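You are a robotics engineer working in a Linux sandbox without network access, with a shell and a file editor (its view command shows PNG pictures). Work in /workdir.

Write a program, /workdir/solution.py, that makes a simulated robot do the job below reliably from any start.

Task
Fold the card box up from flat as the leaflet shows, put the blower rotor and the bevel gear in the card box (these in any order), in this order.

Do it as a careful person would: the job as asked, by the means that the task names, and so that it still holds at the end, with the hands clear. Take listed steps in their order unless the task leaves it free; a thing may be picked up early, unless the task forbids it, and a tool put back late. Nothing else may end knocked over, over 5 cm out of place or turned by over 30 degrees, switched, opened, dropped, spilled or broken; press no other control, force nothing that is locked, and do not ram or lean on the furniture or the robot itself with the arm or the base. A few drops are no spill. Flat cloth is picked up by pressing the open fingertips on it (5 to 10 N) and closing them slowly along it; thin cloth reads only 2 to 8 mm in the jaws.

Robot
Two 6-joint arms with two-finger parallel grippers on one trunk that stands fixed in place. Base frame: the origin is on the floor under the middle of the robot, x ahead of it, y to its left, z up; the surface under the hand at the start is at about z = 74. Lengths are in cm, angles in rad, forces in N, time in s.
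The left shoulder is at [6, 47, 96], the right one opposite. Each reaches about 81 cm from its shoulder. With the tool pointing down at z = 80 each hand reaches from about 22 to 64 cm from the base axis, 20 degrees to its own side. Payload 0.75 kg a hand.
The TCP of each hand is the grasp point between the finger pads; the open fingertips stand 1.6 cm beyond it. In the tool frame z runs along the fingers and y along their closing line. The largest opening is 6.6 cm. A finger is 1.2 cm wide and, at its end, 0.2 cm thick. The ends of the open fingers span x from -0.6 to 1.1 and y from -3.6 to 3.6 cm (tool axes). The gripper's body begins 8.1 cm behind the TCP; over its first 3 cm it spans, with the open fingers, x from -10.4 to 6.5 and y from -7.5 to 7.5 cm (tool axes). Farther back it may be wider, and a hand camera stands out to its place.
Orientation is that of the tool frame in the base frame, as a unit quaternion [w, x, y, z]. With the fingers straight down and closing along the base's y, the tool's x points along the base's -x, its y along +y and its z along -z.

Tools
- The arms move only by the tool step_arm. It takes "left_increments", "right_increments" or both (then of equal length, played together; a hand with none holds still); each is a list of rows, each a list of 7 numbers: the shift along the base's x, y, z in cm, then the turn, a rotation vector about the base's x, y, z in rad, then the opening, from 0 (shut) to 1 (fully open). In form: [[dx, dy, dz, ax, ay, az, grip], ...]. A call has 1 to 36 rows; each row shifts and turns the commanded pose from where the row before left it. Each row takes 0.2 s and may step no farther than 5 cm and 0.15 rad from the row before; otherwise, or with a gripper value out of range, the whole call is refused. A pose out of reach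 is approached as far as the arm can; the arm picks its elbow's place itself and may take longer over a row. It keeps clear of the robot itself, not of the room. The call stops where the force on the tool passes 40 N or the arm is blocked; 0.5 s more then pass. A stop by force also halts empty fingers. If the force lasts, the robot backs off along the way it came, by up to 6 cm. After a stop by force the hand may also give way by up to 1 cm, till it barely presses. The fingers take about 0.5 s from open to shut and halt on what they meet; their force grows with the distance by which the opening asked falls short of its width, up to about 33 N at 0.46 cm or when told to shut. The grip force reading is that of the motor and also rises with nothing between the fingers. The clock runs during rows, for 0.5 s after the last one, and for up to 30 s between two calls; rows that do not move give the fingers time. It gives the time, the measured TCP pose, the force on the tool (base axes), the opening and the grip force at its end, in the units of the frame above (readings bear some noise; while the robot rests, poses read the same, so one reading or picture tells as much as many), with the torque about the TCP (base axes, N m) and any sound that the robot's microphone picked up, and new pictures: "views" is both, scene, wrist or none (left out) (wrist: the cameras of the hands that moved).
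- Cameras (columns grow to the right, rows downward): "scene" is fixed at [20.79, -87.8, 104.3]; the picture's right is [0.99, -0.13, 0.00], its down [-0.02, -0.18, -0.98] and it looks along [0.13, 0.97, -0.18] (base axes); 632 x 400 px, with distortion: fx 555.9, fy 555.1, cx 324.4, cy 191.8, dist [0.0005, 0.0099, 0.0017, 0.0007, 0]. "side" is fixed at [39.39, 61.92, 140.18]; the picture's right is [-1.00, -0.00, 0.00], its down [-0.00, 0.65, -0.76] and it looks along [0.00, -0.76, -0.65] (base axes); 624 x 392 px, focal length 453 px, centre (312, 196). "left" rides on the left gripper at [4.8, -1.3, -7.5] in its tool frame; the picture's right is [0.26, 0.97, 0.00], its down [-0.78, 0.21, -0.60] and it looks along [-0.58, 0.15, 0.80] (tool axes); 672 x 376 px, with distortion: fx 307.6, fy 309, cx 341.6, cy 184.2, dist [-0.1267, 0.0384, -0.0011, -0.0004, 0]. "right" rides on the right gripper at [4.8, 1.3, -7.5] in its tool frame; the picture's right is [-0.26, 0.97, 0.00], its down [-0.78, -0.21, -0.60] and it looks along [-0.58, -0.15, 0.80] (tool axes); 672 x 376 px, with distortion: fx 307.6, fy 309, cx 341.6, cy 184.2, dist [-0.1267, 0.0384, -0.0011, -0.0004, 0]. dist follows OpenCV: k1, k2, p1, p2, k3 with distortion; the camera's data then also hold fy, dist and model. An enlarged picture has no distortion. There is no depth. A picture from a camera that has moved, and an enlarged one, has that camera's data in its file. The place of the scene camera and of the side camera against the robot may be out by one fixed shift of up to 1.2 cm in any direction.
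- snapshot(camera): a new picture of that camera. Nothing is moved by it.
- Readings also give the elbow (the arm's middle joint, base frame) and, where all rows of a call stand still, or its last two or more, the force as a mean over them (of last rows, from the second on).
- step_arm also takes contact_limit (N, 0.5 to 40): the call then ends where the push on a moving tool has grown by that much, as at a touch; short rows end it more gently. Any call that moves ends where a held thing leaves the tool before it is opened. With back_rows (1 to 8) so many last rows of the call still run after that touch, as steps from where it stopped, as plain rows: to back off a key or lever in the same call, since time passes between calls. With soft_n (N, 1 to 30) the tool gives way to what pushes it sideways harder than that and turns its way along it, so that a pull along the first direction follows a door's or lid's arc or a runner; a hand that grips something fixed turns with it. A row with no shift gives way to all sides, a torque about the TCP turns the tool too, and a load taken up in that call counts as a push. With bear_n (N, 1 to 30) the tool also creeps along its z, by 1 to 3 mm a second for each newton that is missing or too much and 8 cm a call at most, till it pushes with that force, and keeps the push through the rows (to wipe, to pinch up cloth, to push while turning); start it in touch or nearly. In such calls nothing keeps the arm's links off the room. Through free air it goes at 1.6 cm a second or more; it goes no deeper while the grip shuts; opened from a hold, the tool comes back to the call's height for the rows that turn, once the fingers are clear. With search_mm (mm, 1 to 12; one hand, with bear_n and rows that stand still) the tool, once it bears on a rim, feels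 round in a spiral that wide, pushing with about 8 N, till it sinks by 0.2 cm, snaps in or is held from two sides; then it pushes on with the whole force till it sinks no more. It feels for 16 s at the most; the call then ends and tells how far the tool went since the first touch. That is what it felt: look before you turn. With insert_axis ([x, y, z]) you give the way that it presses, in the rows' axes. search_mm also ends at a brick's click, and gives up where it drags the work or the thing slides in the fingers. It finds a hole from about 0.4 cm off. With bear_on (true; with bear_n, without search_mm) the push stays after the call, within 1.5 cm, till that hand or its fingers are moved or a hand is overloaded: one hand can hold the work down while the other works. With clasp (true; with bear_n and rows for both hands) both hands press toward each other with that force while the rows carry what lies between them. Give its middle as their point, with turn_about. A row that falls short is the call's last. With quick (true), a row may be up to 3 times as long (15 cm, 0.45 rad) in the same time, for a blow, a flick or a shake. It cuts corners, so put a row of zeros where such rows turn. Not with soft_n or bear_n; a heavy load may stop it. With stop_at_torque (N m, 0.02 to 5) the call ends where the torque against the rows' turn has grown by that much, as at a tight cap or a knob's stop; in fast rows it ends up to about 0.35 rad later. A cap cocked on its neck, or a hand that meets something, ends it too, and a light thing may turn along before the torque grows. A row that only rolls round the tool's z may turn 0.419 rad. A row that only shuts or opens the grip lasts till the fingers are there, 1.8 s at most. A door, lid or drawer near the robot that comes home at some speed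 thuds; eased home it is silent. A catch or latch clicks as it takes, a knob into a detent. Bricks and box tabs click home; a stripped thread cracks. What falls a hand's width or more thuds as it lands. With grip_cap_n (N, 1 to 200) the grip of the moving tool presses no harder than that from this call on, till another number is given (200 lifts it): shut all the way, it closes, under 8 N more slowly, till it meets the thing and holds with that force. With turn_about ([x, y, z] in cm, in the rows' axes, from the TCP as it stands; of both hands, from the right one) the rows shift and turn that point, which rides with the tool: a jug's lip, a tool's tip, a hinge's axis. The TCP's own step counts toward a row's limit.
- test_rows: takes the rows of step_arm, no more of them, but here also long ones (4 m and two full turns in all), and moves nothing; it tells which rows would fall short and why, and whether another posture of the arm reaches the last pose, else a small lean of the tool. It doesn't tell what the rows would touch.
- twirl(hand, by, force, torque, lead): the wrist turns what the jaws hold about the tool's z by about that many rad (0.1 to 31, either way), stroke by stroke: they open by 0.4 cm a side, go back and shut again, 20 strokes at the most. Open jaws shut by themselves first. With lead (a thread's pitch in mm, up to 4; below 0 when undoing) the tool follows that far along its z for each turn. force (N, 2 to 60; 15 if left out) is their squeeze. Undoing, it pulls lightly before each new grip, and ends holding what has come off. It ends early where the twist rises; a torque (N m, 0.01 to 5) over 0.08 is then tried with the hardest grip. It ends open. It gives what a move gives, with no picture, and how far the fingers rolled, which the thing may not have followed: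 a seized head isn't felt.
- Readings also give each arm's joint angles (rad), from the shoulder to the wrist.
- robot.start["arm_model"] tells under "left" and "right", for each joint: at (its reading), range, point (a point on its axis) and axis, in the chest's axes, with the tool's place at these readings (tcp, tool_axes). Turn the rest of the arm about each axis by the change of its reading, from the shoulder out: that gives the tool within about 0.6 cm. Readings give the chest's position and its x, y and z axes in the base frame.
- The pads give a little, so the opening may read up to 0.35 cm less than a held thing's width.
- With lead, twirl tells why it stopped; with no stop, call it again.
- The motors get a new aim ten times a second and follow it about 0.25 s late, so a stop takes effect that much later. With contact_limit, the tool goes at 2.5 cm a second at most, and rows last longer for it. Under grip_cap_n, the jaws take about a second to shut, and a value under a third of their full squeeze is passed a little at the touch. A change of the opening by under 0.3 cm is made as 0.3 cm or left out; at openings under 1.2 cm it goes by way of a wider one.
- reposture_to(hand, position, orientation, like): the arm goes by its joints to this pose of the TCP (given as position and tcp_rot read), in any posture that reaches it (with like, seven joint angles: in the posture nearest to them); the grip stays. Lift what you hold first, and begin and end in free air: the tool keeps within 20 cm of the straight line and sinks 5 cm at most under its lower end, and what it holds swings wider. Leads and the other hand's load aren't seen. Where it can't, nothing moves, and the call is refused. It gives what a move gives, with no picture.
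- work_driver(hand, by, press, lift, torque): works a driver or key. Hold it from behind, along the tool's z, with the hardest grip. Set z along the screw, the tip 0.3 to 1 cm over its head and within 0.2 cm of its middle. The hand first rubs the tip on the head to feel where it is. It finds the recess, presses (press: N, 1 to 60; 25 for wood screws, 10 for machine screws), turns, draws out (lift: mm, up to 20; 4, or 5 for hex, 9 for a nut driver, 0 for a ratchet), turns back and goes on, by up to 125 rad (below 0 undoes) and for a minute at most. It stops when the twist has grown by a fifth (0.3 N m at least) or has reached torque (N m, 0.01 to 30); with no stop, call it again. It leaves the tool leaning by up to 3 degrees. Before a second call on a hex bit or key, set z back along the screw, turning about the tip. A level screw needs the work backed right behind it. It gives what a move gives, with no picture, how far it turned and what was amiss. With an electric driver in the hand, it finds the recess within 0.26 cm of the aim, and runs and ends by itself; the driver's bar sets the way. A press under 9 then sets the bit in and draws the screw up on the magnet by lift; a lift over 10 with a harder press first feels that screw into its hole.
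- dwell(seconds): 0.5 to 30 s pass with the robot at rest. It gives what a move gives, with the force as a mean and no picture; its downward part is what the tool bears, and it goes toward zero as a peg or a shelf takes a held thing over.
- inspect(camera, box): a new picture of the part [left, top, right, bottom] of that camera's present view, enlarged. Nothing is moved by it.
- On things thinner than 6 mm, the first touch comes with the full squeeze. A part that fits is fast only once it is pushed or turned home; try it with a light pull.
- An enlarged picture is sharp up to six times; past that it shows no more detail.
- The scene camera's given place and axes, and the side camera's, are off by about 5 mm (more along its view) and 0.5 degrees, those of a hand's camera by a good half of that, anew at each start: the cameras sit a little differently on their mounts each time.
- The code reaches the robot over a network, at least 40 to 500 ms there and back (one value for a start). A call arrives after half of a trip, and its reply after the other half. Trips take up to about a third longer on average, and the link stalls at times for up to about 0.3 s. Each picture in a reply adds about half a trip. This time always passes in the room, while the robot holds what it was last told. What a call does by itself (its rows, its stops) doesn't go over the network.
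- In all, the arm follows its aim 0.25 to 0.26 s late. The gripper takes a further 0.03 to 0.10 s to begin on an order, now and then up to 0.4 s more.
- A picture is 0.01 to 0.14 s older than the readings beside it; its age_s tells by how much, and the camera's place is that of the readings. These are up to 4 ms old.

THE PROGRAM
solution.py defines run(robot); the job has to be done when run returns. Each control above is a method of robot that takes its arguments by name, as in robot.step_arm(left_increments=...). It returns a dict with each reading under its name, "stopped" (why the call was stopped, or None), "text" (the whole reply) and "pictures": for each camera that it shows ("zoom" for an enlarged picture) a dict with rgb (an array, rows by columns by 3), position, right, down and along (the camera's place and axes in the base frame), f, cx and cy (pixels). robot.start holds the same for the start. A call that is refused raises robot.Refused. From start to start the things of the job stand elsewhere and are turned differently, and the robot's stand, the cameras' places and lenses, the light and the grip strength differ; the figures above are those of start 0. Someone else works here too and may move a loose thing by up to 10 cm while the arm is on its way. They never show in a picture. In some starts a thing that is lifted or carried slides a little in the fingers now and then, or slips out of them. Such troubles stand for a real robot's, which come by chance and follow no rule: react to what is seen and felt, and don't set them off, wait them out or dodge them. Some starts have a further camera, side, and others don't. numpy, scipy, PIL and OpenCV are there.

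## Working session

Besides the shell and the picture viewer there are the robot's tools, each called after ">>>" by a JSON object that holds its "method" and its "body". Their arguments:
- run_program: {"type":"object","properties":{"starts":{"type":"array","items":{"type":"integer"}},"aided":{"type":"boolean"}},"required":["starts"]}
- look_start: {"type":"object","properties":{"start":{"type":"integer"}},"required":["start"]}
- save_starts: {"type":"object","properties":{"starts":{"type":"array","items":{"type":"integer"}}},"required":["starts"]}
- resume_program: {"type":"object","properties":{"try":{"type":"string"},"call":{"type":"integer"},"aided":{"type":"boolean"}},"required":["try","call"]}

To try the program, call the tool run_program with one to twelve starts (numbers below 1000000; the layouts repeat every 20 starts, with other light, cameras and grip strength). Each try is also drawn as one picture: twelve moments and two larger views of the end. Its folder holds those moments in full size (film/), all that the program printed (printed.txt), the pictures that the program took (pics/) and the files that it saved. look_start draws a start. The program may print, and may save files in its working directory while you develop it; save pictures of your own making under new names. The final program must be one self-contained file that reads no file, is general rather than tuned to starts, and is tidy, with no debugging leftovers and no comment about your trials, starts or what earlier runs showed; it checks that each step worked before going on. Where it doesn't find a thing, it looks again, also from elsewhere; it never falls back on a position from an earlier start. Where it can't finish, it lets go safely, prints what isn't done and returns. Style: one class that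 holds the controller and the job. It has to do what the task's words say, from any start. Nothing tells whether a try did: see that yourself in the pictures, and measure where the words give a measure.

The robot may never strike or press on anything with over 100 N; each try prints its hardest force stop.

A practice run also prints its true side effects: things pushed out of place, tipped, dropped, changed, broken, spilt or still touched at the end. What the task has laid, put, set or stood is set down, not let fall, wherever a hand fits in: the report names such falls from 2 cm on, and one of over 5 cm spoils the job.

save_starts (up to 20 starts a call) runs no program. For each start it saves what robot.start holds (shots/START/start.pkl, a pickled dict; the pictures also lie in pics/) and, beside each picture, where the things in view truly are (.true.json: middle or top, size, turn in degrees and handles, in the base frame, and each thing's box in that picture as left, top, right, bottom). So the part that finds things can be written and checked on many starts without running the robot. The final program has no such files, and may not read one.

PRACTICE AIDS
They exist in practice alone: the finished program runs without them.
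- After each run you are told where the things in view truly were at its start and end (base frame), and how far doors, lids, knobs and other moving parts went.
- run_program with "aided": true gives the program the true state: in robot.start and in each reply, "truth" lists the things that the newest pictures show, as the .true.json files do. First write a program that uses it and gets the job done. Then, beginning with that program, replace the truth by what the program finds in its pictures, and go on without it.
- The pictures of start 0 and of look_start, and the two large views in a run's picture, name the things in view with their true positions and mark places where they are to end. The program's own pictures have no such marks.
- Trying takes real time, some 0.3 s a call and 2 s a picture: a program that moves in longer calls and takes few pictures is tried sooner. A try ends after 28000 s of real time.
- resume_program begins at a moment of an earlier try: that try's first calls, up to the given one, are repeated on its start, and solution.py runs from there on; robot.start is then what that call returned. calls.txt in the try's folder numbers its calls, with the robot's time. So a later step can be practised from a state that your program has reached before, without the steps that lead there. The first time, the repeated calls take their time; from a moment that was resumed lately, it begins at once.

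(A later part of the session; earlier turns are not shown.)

```bash
cd /workdir; awk '/^STEP 5/,/^STEP 6/' runs/072_start0/log.txt | cut -c1-150;  awk '/^STEP 7/,/^STEP 11/' runs/072_start17/log.txt | cut -c1-150;  awk '/^STEP 3/,/^STEP 7/' runs/072_start13/log.txt | cut -c1-150
```

```text
STEP 5 raise_wall 1 call 60 t86 | B15 box[31.2 18.   3. ] t0
 hover right (-1.2, -9.2) 28
 look10 r 17+198/94 box [ 1.2 -0.5 -3.2] dz -0.93 w [-2.8 -2.1 -1. ] B14
 clamp [  0.   0. -16.] t98 r [-1.6 -9.3  0.5] F [-1. -2. 19.] op 0.0/26 | B15 box[31.1 18.   3. ] t0
 hold t98 r [-1.6 -9.3  0.5] F [-1. -2. 19.] op 0.0/26 | B15 box[31.1 18.   3. ] t0
 axes left (90, 14.0, 12)
 look11 l 11+92/122 15+89/95 box [ 0.4 -0.2 -1.4] dz -0.09 w [2.2 0.3 1.1] B16
   m [-0.4  0.4  0. ] [ 7. -1. -5.] [ 6.8 -1.9  3. ] H19 B31 box[30.6 17.8  4. ] t0
   m [-0.9  0.4 -0.3] [11. -3. -5.] [ 5.1 -2.   4.5] H17 B45 rf1 Ro2 box[30.4 17.6  5. ] t1
   m [-1.5  0.2 -0.5] [ 8. -3. -5.] [ 2.2 -1.9  5.3] H18 B54 rf2 Ro2 box[29.1 17.   7. ] t2
   m [-1.1  0.6 -0.4] [10. -3. -2.] [ 1.6 -1.9  5.5] H17 B60 rf1 Ro1 box[29. 17.  7.] t0
   m [-0.8  0.6 -0.3] [10. -4. -1.] [ 0.2 -1.9  5. ] H18 B69 rf1 Ro1 box[28.8 17.   8. ] t0
   m [-0.3  0.9 -0.5] [7. 1. 3.] [-0.6 -1.7  3.5] H17 B67 rf1 box[28.2 16.8 11. ] t0
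   m [-0.6  0.9 -0.7] [4. 1. 1.] [-0.9 -1.6  3.2] H17 B67 rf1 box[28.  16.8 11. ] t0
   m [ 0.   0.2 -0.1] [-6.  4.  1.] [ 4.  -2.3  5.9] H17 B37 rf1 Ro1 box[27.9 16.7 12. ] t0
 look12 l 130+146/18 126+150/15 185+150/17 box [  3.1   0.5 -10.2] dz -0.16 w [ 2.4 -0.8  1.2] B84 rb-8 lb-8
FAILED RuntimeError('the box does not look as it should') ['raise_wall:971', 'look:706', 'match:696'] B37 rf1 Ro1 box[27.9 16.7 12. ] t0
 pic 13
STEP 6 survey  call 82 t129 | B37 rf1 Ro1 box[27.9 16.7 12. ] t0
STEP 7 raise_wall -1 call 121 t172 | F28 B86 rb-12 lb-12 box[37.1 17.   3. ] t0
 hover right (1.2, -9.2) 28
 look16 r 12+159/82 box [-0.3  0.1 -0.1] dz 0.33 w [ 1.3  2.5 -5.5] F23 B85 rb-8 lb-8
 slid [38.19 16.48  2.91] t184 r [  2.1 -11.1   0.4] F [-4. -4.  8.] op 0.0/20 | F27 B86 rb-12 lb-12 box[38.2 14.9  3. ] t0
 clamp [  0.    0.  -26.5] t189 r [  1.7 -11.8   0.4] F [ 9. 13. 21.] op 0.0/20 | F27 B86 rb-12 lb-12 box[38.1 14.2  2. ] t0
 hold t189 r [  1.7 -11.8   0.4] F [ 9. 13. 21.] op 0.0/20 | F27 B86 rb-12 lb-12 box[38.1 14.2  2. ] t0
 axes left (90, -11.0, 12)
 look17 l 8+259/71 16+258/63 box [0.3 1.  1.1] dz 0.18 w [-0.3 -2.1 -3.1] F25 B85 rb-8 lb-8
   m [ 0.3 -0.3  0.3] [-5.  4. -3.] [-7.3 -2.3  3.8] H24 F46 B86 rb-12 lb-12 box[38.1 13.8  1. ] t0
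   m [ 0.6 -0.3  0.1] [-4. -0. -8.] [-5.2 -2.6  5.1] H24 F69 B86 rb-12 lb-12 box[38.  13.7  1. ] t0
   m [ 0.8 -0.2  0.3] [-8.  6. -2.] [-3.5 -2.7  6. ] H24 F89 B86 rb-12 lb-12 Ro1 box[38.  13.7  0. ] t1
   m [ 0.6 -0.   0.1] [-8.  4.  1.] [-1.8 -2.5  5.8] H25 F106 B86 rb-12 lb-12 Ro1 box[38.2 13.7 -1. ] t0
   m [ 0.4 -0.1  0.2] [-7.  4.  2.] [-0.4 -2.6  5.2] H24 F124 B86 rb-12 lb-12 Ro1 box[38.2 13.7 -1. ] t0
   m [ 0.  -0.3  0.5] [-9.  4. 10.] [ 0.6 -2.8  4.3] H26 F139 B86 rf-7 lf-7 rb-12 lb-12 box[38.2 13.7 -1. ] t0
   m [ 0.2 -0.3  0.4] [-7.  2.  7.] [ 0.7 -2.8  4.2] H27 F141 B86 rf-13 lf-13 rb-12 lb-12 box[38.3 13.7 -1. ] t0
   m [-0.1 -0.   0.1] [ 5. -6. -2.] [-3.9 -2.5  5.9] H31 F84 B86 rf-1 lf-1 rb-12 lb-12 box[38.3 13.7 -1. ] t0
 look18 l 13+292/118 14+291/118 214+290/83 box [0.3 0.4 0.8] dz -0.09 w [-0.  -2.5 -3.1] F82 B85 rf-8 lf-2 rb-8 lb-8
STEP 8 fold_ear -1 1 call 147 t219 | F84 B86 rf-1 lf-1 rb-12 lb-12 box[38.3 13.7 -1. ] t0
 slid [37.   17.   -0.21] t228 r [ 0.9 -8.5  0.5] F [5. 5. 8.] op 0.0/19 | F84 B86 rf-1 lf-1 rb-12 lb-12 box[36.9 18.  -4. ] t0
 hold t231 r [ 0.1 -8.7  0.6] F [-3. -5. 13.] op 0.0/19 | F84 B86 rf-1 lf-1 rb-12 lb-12 box[36.8 18.  -4. ] t0
 axes left (90, 0, 12)
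 look19 l 15+237/79 box [0.1 0.2 0.7] dz -0.15 w [-0.5 -2.6 -3. ] F81 B84 rf-8 rb-8 lb-8
 axes left (90, 12, 12, 0)
   m [ 0.5 -0.1  0.1] [-5.  2.  2.] [-3.  15.3  2.3] H12 F84 B86 rf-1 lf20 rb-12 lb-12 box[36.9 18.  -5. ] t0
   m [ 0.5 -0.1  0.1] [-6.  2.  2.] [-1.4 13.2  2.2] H13 F83 B86 rf-1 lf62 rb-12 lb-12 box[37.  18.1 -6. ] t0
   m [ 0.  -0.5  0.1] [-5.  2.  1.] [-1.3  9.7  2.1] H14 F82 B86 rf-1 lf111 rb-12 lb-12 box[37.  18.1 -6. ] t0
   m [-0.2 -0.3  0.1] [ 5. -1. -3.] [-3.7  7.   2.2] H13 F78 B86 rf-1 lf148 rb-12 lb-12 box[37.  18.1 -6. ] t0
 axes left (90, 0, 12)
 look20 l 15+211/79 27+225/66 55+225/63 box [0.1 0.3 0.6] dz -0.26 w [-0.1 -2.5 -3. ] F76 B84 rf-8 lf85 rb-8 lb-8
STEP 9 fold_ear 1 1 call 166 t257 | F77 B86 rf-1 lf88 rb-12 lb-12 box[37.  18.1 -5. ] t0
 slid [31.   17.   -4.41] t265 r [ -1.6 -10.7   0.7] F [2. 5. 3.] op 0.0/19 | F77 B85 rf-1 lf88 rb-12 lb-12 box[ 32.2  16.1 -15. ] t0
 hold t269 r [ -1.9 -11.3   0.7] F [-2. -7. 17.] op 0.0/19 | F77 B85 rf-1 lf88 rb-12 lb-12 box[ 32.2  15.9 -15. ] t0
 axes left (90, 0, 12)
 look21 l 19+183/99 box [-0.   0.3  0.6] dz -0.20 w [ 0.2 -2.3 -2.7] F77 B82 rf-8 lf85 rb-8 lb-9
 axes left (90, -12, 12, 0)
   m [-0.5 -0.2 -0.1] [ 7.  0. -3.] [ 3.1 15.2  2.1] H17 F77 B85 rf-1 lf88 rb-12 lb23 box[ 32.1  16.  -15. ] t0
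   m [-0.4 -0.3 -0.1] [ 5.  1. -4.] [ 1.4 13.   2.1] H18 F77 B84 rf-1 lf88 rb-12 lb65 box[ 32.  16. -14.] t0
   m [ 0.1 -0.3 -0.1] [ 5. -1. -4.] [1.4 9.9 2. ] H16 F77 B83 rf-1 lf100 rb-12 lb108 box[ 32.  16. -14.] t0
   m [ 0.3 -0.3  0. ] [-5.  2.  1.] [3.8 7.  2.1] H16 F77 B79 rf-1 lf88 rb-12 lb146 box[ 32.  16. -14.] t0
 axes left (90, 0, 12)
 look22 l 13+190/109 17+201/103 42+201/96 box [0.1 0.1 0.7] dz -0.35 w [-0.3 -2.6 -2.8] F77 B77 rf-8 lf85 rb-8 lb83
STEP 10 fold_ear 1 -1 call 186 t295 | F77 B79 rf-1 lf88 rb-12 lb88 box[ 32.   16.1 -14. ] t0
 hover left (0, 3) 16
 look23 l 9+244/71 box [0.1 0.2 0.7] dz -0.24 w [-0.1 -2.7 -2.8] F77 B77 rf-8 lf85 rb-8 lb83
 slid [ 31.04  17.23 -13.33] t306 l [-1.3  3.3  0.3] F [ 2. -0.  7.] op 6.5/0 | F77 B79 rf-1 lf88 rb-12 lb88 box[ 30.4  17.4 -14. ] t0
 hold t309 l [-1.3  3.4  0.3] F [-0.  2. 19.] op 6.6/0 | F77 B79 rf-1 lf88 rb-12 lb88 box[ 30.4  17.3 -14. ] t0
 axes right (-90, 0, -12)
 look24 r 24+203/126 box [ 0.3  0.  -0.2] dz 0.01 w [ 1.5  2.2 -5.5] F76 B76 rf-2 lf85 rb-10 lb83
 unreachable right [array([  2.2 , -10.65,   2.1 ]), array([ 4.49, -5.8 ,  1.98])] (-90, -12, -12, 0) [ 30.75  17.34 -14.19]
FAILED RuntimeError('the work lies out of reach') ['fold_ear:1015', 'first_reachable:574'] F77 B79 rf-1 lf88 rb-12 lb88 box[ 30.4  17.3 -14. ] t0
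 pic 25
STEP 11 survey  call 199 t311 | F77 B79 rf-1 lf88 rb-12 lb88 box[ 30.4  17.3 -14. ] t0
STEP 3 survey  call 20 t31 |  box[33.8 22.6 -3. ] t0
 look6 l 31+50/353 32+50/353 32+50/351 box [-0.3 -0.3 -0.1] dz -0.50 w [-0.7  1.9  1.9] 
 look7 r 28+19/50 box [-0.3 -0.2 -0.2] dz -0.26 w [-1.3 -0.1 -0.2] 
 part blower rotor [0.93, 0.79, 0.13, 0.0] [array([22.01, -6.51, 74.  ]), array([22.34, -6.53, 74.  ])] [22.0, -6.6, 75.7]
 part bevel gear [0.83, 0.33, 0.87, 0.0] [array([29.83, -7.82, 74.  ]), array([29.61, -7.73, 74.  ])] [29.9, -7.9, 75.6]
STEP 4 open_wall 1 call 28 t42 |  box[32.9 23.2 -7. ] t0
 hover right (0.5, -13.5) 28
 look8 r 18+143/88 box [-0.1 -0.   0.1] dz -0.30 w [0.  0.7 0.1] 
 clamp [  0.   0. -16.] t59 r [  0.7 -14.    0.4] F [-2. -4. 19.] op 6.6/0 |  box[32.7 22.9 -7. ] t0
 hold t59 r [  0.7 -14.    0.4] F [-2. -4. 19.] op 6.6/0 |  box[32.7 22.9 -7. ] t0
 axes left (103, 7, 8)
 look9 l 26+120/123 32+103/93 box [ 0.2 -0.1 -0.7] dz -0.24 w [-1.3  1.1  1.9] B22
STEP 5 raise_wall 1 call 37 t62 |  box[32.7 22.9 -7. ] t0
 hover right (-1.2, -9.2) 28
 look10 r 35+207/95 box [-0.1  0.2  0.5] dz -0.29 w [0.1 0.3 0.1] B22
 clamp [  0.   0. -16.] t73 r [ -1.6 -10.    0.4] F [-2. -9. 21.] op 0.0/15 |  box[32.9 22.7 -8. ] t0
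 hold t73 r [ -1.6 -10.    0.4] F [-2. -9. 21.] op 0.0/15 |  box[32.9 22.7 -8. ] t0
 axes left (90, 14.0, 12)
 look11 l 9+73/160 18+74/116 box [ 0.2 -0.  -0.2] dz -0.19 w [-1.6  0.7  1.9] B1
STEP 6 open_wall 1 call 46 t75 |  box[32.9 22.7 -8. ] t0
 hover right (0.5, -13.5) 28
 look12 r 19+144/73 box [-0.1  0.   0.5] dz -0.24 w [-0.2  0.2  0.1] B1
 clamp [  0.    0.  -24.8] t87 r [  0.5 -14.6   0.5] F [ 0.  2. 22.] op 6.6/0 |  box[32.9 22.8 -7. ] t0
 hold t87 r [  0.5 -14.6   0.5] F [ 0.  2. 22.] op 6.6/0 |  box[32.9 22.8 -7. ] t0
 axes left (103, 7, 8)
 look13 l 11+103/146 16+107/106 box [ 0.2 -0.1 -0.4] dz -0.17 w [-1.4  1.   1.9] B2
 down -0.36 t93 l [ 10.3 -10.1   0.2] F [-1. -1.  4.] op 6.6/0 |  box[32.9 22.8 -7. ] t0
   m [ 0.1  0.1 -0. ] [11. -3.  4.] [ 9.8 -9.9  0.2] H28  box[32.9 22.8 -7. ] t0
   m [-0.1  0.1  0. ] [14. -4.  3.] [ 9.7 -9.9  0.2] H25  box[32.8 22.8 -6. ] t0
   m [-0.3  0.3  0. ] [22. -5. -2.] [ 9.4 -9.7  0.2] H29  box[32.4 22.8 -5. ] t0
   m [-0.5  0.7  0.1] [17.  1. -2.] [ 9.2 -9.4  0.2] H32  box[32.  22.9 -4. ] t0
  # ['stops so far: 1, the hardest at 40 N', 'stopped in row 1 (right hand): the force on the tool passed its limit at 40 N (the readings are from aft
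FAILED RuntimeError('a move was stopped') ['open_wall:924', 'move:628'] B1 box[31.9 23.  -4. ] t0
 pic 14
STEP 7 survey  call 65 t98 | B1 box[31.9 23.  -4. ] t0
```

```bash
cd /workdir; grep -l "bear_" old/*.py *.py | tr '\n' ' '; grep -h "bear_" old/*.py lib.py | cut -c1-220 | head -30; for s in 0 1 13 17; do grep -h "clamp\|^ down" runs/072_start$s/log.txt | cut -c1-90; echo; done
```

```text
old/ctl_old.py             if self.reading["stopped"] or "out of reach" in self.reading["text"] or "bear_n" in options:
 clamp [  0.   0. -22.] t65 r [  0.8 -13.2   0.6] F [ 1.  7. 19.] op 6.6/0 |  box[33.1 17.
 down -0.03 t72 l [10.1 -9.9  0.5] F [-5.  4. 12.] op 6.5/0 |  box[33.1 17.7 -4. ] t0
 clamp [  0.   0. -16.] t98 r [-1.6 -9.3  0.5] F [-1. -2. 19.] op 0.0/26 | B15 box[31.1 18

 clamp [  0.    0.  -18.9] t53 r [  0.4 -13.6   0.6] F [ 1.  5. 20.] op 6.6/0 |  box[31.5 
 down -0.03 t61 l [10.2 -9.8  0.5] F [ 0. -0.  9.] op 6.6/0 |  box[31.5 23.1 -7. ] t0
 clamp [  0.   0. -16.] t85 r [-1.5 -9.6  0.5] F [-3. -7. 21.] op 0.0/25 | B20 box[30.6 22
 clamp [  0.    0.  -26.1] t133 r [ -0.2 -14.3   0.4] F [10. 14. 22.] op 6.6/1 | B84 rb-4 
 down 0.12 t139 l [-10.2  -9.9   0.7] F [-1.  4. 16.] op 6.6/0 | B84 rb-4 lb-4 box[37.2 20
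 clamp [  0.    0.  -24.7] t171 r [ -0.5 -10.9   0.5] F [11. 15. 21.] op 0.0/26 | F20 B84 
 clamp [  0.    0.  -19.9] t211 r [  0.1 -11.1   0.6] F [ 3.  8. 19.] op 0.0/26 | F20 B83 

 clamp [  0.   0. -16.] t59 r [  0.7 -14.    0.4] F [-2. -4. 19.] op 6.6/0 |  box[32.7 22.
 clamp [  0.   0. -16.] t73 r [ -1.6 -10.    0.4] F [-2. -9. 21.] op 0.0/15 |  box[32.9 22
 clamp [  0.    0.  -24.8] t87 r [  0.5 -14.6   0.5] F [ 0.  2. 22.] op 6.6/0 |  box[32.9 
 down -0.36 t93 l [ 10.3 -10.1   0.2] F [-1. -1.  4.] op 6.6/0 |  box[32.9 22.8 -7. ] t0
 clamp [  0.   0. -16.] t125 r [  0.2 -14.1   0.4] F [-2. -4. 20.] op 6.6/0 | B1 box[31.1 
 down -0.56 t134 l [ 9.9 -9.6 -0. ] F [0. 0. 4.] op 6.6/0 | B1 box[31.1 22.5 -2. ] t0
 clamp [  0.    0.  -24.9] t166 r [ -1.5 -10.6   0.4] F [-0.  3. 22.] op 0.0/15 | B22 rf1 
 clamp [  0.    0.  -25.6] t216 r [ -0.6 -14.5   0.4] F [ 2.  5. 21.] op 6.6/0 | B85 rf1 r
 down -0.48 t222 l [-10.3  -9.8   0.1] F [0. 2. 4.] op 6.6/0 | B85 rf1 rb-9 lb-9 box[37.2 
 clamp [  0.   0. -16.] t248 r [  0.2 -10.    0.4] F [-7. -8. 20.] op 0.0/15 | F20 B85 rf1

 clamp [  0.   0. -22.] t65 r [  0.6 -13.4   0.8] F [ 3.  7. 20.] op 6.6/0 |  box[32.4 17.
 down 0.02 t73 l [10.1 -9.9  0.6] F [ 4. -3. 11.] op 6.5/0 |  box[32.4 17.2 -7. ] t0
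 clamp [  0.    0.  -21.5] t99 r [-1.3 -9.3  0.8] F [ 2.  9. 22.] op 0.0/20 | B22 box[31.1
 clamp [  0.    0.  -26.3] t149 r [ -0.5 -14.1   0.6] F [ 8. 12. 22.] op 6.6/0 | B86 rb-12
 down -0.13 t157 l [-10.4  -9.9   0.4] F [-0. -3.  8.] op 6.6/0 | B86 rb-12 lb-12 box[37. 
 clamp [  0.    0.  -26.5] t189 r [  1.7 -11.8   0.4] F [ 9. 13. 21.] op 0.0/20 | F27 B86 
```

```bash
cd /workdir && ls && wc -l p1.py p2.py p3.py dbg.py && cat mk.sh && cat dbg.py
```

```text
__pycache__
cal.py
cal2.py
cal3.py
cat.py
ctl.py
dbg.py
draw.py
e1.py
ed.py
fing.py
job.py
kin.py
last.sh
lay.py
lib.py
mk.sh
mont.py
off.py
old
p1.py
p2.py
p3.py
pics
rect.py
runs
shots
solution.py
start0
sum.sh
t1.py
t10.py
t11.py
t2.py
t3.py
t4.py
t5.py
t6.py
t7.py
t8.py
t9.py
v
vis.py
  152 p1.py
  253 p2.py
  851 p3.py
   83 dbg.py
 1339 total
#!/bin/bash
# [R=run:start:step] [OPT="dict(...)"] mk.sh [extra files]
cd /workdir; cat p1.py p2.py p3.py dbg.py $@ > solution.py
[ -n "$OPT" ] && echo "OPT=$OPT" >> solution.py
if [ -n "$R" ]; then python3 - >> solution.py <<P
import base64,zlib,glob,sys,pickle
n,st,name="$R".split(':'); f=f'runs/{int(n):03d}_start{st}/state_{name}.pkl'; b=open(f,'rb').read()
print("\nSTATE=%r"%base64.b64encode(zlib.compress(b))); print(f.split('/')[1],'call',pickle.loads(b)[1],file=sys.stderr)
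P
fi
python3 -m py_compile solution.py; python3 -m pyflakes solution.py 2>/dev/null; date


import pickle, traceback
np.set_printoptions(precision=2,suppress=True,linewidth=200,legacy='1.25')
_log=open('log.txt','w')
def log(*a):
    _log.write(' '.join(('%.2f'%b if isinstance(b,float) else str(b)) for b in a)+'\n'); _log.flush()
NAMES=['card box','front wall','back wall','right front ear','left front ear','right back ear','left back ear','right outer wall','right wall top','right inner wall','left outer wall','left wall top','left inner wall']
SHORT='b F B rf lf rb lb Ro Rt Ri Lo Lt Li'.split()
def angs(a): return ' '.join(f'{n}{v:.0f}' for n,v in zip(SHORT,a) if abs(v)>=.5)
def overlay(view,box,angles):
    im=np.clip(255*(np.maximum(view.rgb[:,:,::-1],0)/255.)**.7,0,255).astype(np.uint8).copy()
    pl=place_panels(box,angles); P=np.einsum("nij,nj->ni",pl[0][RIM_PANEL],RIM_POINT)+pl[1][RIM_PANEL]
    for p in project(view,P[::2]):
        if abs(p).max()<2000: cv2.circle(im,tuple(np.int32(p*8)),5,(0,0,255),-1,cv2.LINE_AA,3)
    panel,points,normal,err=match_edges(view,pl,3)
    for p,e in zip(project(view,points),err): cv2.circle(im,tuple(np.int32(p*8)),9,(0,200,0) if abs(e)<1.5 else (0,255,255),-1,cv2.LINE_AA,3)
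    return im
def pack(v): return dict(K=v.K,eye=v.eye,axes=v.axes,pivot=v.pivot,rgb=np.clip(v.rgb,0,255).round().astype(np.uint8),valid=v.valid)
class Stop(Exception): pass
class Job(BoxJob):
    until=None; maxfail=4; maxrep=3; tmax=1100
    def __init__(s,robot):
        s.T={}; s.n=0; s.k=0; s.heard(robot.start); BoxJob.__init__(s,robot)
    def heard(s,r):
        for t in r.get('truth') or []: s.T[t['name'].replace('card box ','')]=t
        odd=[l for l in r['text'].split('\n') if l and not l.startswith(('taken','time_s','left_','right_','chest','left joints','right joints')) and 'it has an f' not in l and l!=getattr(s,'_st',0)]
        for l in odd:
            if l.startswith('stops so far'): s._st=l
        if odd and r is not getattr(getattr(s,'robot',None),'start',r): log('  #',odd)
    def tbox(s): b=s.T['card box']; return np.array([*b['centre'][:2],b['yaw']+90])
    def tang(s): return np.array([0]+[s.T[n]['now'] if n in s.T else np.nan for n in NAMES[1:]])
    def ang(s): return angs(s.tang())+f" box{s.tbox()} t{s.T['card box']['tilt']}" if 'card box' in s.T else ''
    def show(s,h,tag=''):
        p,R=s.pose(h); z=s.frame().T@R[:,2]
        log('',tag,f"t{s.reading['time_s']:.0f}",h[0],s.local(p).round(1),'F',(s.frame().T@s.force(h)).round(),'op %.1f/%.0f'%(s.opening(h),s.reading[h+'_grasp_force']),'|',s.ang())
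    def miss(s,h):
        log('   m',(s.frame().T@(s.pose(h)[0]-s.target(h)[0])).round(1),(s.frame().T@s.force(h)).round(),s.local(s.pose(h)[0]).round(1),'H%.0f'%s.force(other(h))[2],s.ang())
    def hand_view(s,h):
        s._v=BoxJob.hand_view(s,h); return s._v
    def save_view(s):
        s.n+=1; pickle.dump(dict(views=[pack(s._v)],T=s.T),open(f'look{s.n:03d}.pkl','wb')); cv2.imwrite(f'fit{s.n:03d}.jpg',overlay(s._v,s.box,s.angles))
    def matched(s,h,views,poses,box_sd,angle_sd,guesses,fits,fit):
        s.n+=1; T='card box' in s.T
        pickle.dump(dict(views=[pack(v) for v in views],hand=h,poses=poses,angles=s.angles,guesses=guesses,box_sd=box_sd,angle_sd=angle_sd,doubt=s.doubt[h],truth=(s.tbox(),s.tang()) if T else None),open(f'look{s.n:03d}.pkl','wb'))
        w=np.degrees(rotvec(fit.views[0].axes@views[0].axes.T@s.twist[h])).round(1)
        log(f' look{s.n}',h[0],' '.join('%.0f+%.0f/%d'%(1000*f.wrong,1000*(f.cost-f.wrong)+f.edges/2,f.edges) for f in sorted(fits,key=lambda f:f.cost)[:3]),'box',(fit.box-(s.tbox() if T else 0)).round(1),'dz %.2f'%(s.offset[h]+fit.views[0].pivot-views[0].pivot)[2],'w',w,angs(fit.angles))
        cv2.imwrite(f'fit{s.n:03d}.jpg',overlay(fit.views[0],fit.box,fit.angles))
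    def failed(s,e):
        log('FAILED',repr(e),[f.name+':%d'%f.lineno for f in traceback.extract_tb(e.__traceback__)][1:],s.ang()); s.zoom('side',s.world([0,0,3]),28)
        s.nf=getattr(s,'nf',0)+1
        if s.nf>=s.maxfail: raise Stop()
    def zoom(s,cam,p,r=12):
        if cam not in s.robot.start['pictures']: cam='scene'
        c=s.robot.start['pictures'][cam]
        d=np.array(p)-c['position']; z=d@c['along']; u=c['cx']+c['f']*(d@c['right'])/z; v=c['cy']+c['f']*(d@c['down'])/z
        H,W=c['rgb'].shape[:2]; h=min(c['f']*r/z,H/2-1); w=h*W/H; u=np.clip(u,w,W-w); v=np.clip(v,h,H-h)
        q=s.robot.inspect(camera=cam,box=[int(u-w),int(v-h),int(u+w),int(v+h)]); s.heard(q); s.n+=1
        cv2.imwrite(f'fit{s.n:03d}.jpg',np.clip(255*(q['pictures']['zoom']['rgb'][:,:,::-1]/255.)**.7,0,255).astype(np.uint8)); log(' pic',s.n)
    def mark(s,step):
        s.k+=1; name=step[0].__name__+' '+' '.join(map(str,step[1:]))
        d={k:v for k,v in s.__dict__.items() if k not in('robot','_v','until','maxfail','maxrep','tmax','nf','rep')}; d['reading']={k:v for k,v in s.reading.items() if k!='pictures'}; d['k']=s.k-1
        pickle.dump((d,s.robot.calls,{k:v for k,v in s.robot.start.items() if k!='pictures'},{c:{k:(v if k!='rgb' else np.zeros(v.shape[:2]+(0,))) for k,v in p.items()} for c,p in s.robot.start['pictures'].items()}),open(f'state_{s.k}.pkl','wb'))
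        log(f'STEP {s.k}',name,'call',s.robot.calls,'t%.0f'%s.reading['time_s'],'|',s.ang())
        s.rep=getattr(s,'rep',[])+[name]
        if s.until and name.startswith(s.until) or s.reading['time_s']>s.tmax or (s.rep.count(name)>s.maxrep and name!='survey '): raise Stop()
class Counted:
    def __init__(s,robot): s.r=robot; s.calls=0; s.start=robot.start; s.Refused=robot.Refused
    def __getattr__(s,n):
        def f(**k): s.calls+=1; return getattr(s.r,n)(**k)
        return f
def begin(robot):
    if 'STATE' not in globals(): return Job(robot)
    import base64,zlib
    d,robot.calls,start,pics=pickle.loads(zlib.decompress(base64.b64decode(STATE))); robot.start=dict(start,pictures=pics)
    x=Job.__new__(Job); x.__dict__.update(d); x.robot=robot; return x
def run_(x):
    t=x.work(); x.finish(t); log('END',t,x.ang(),[x.T.get(n,{}).get('centre') for n in PARTS])
def run(robot):
    try:
        x=begin(Counted(robot)); x.__dict__.update(globals().get('OPT',{})); run_(x)
    except Stop: log('stop')
    except Exception: log(traceback.format_exc()[-900:])
```

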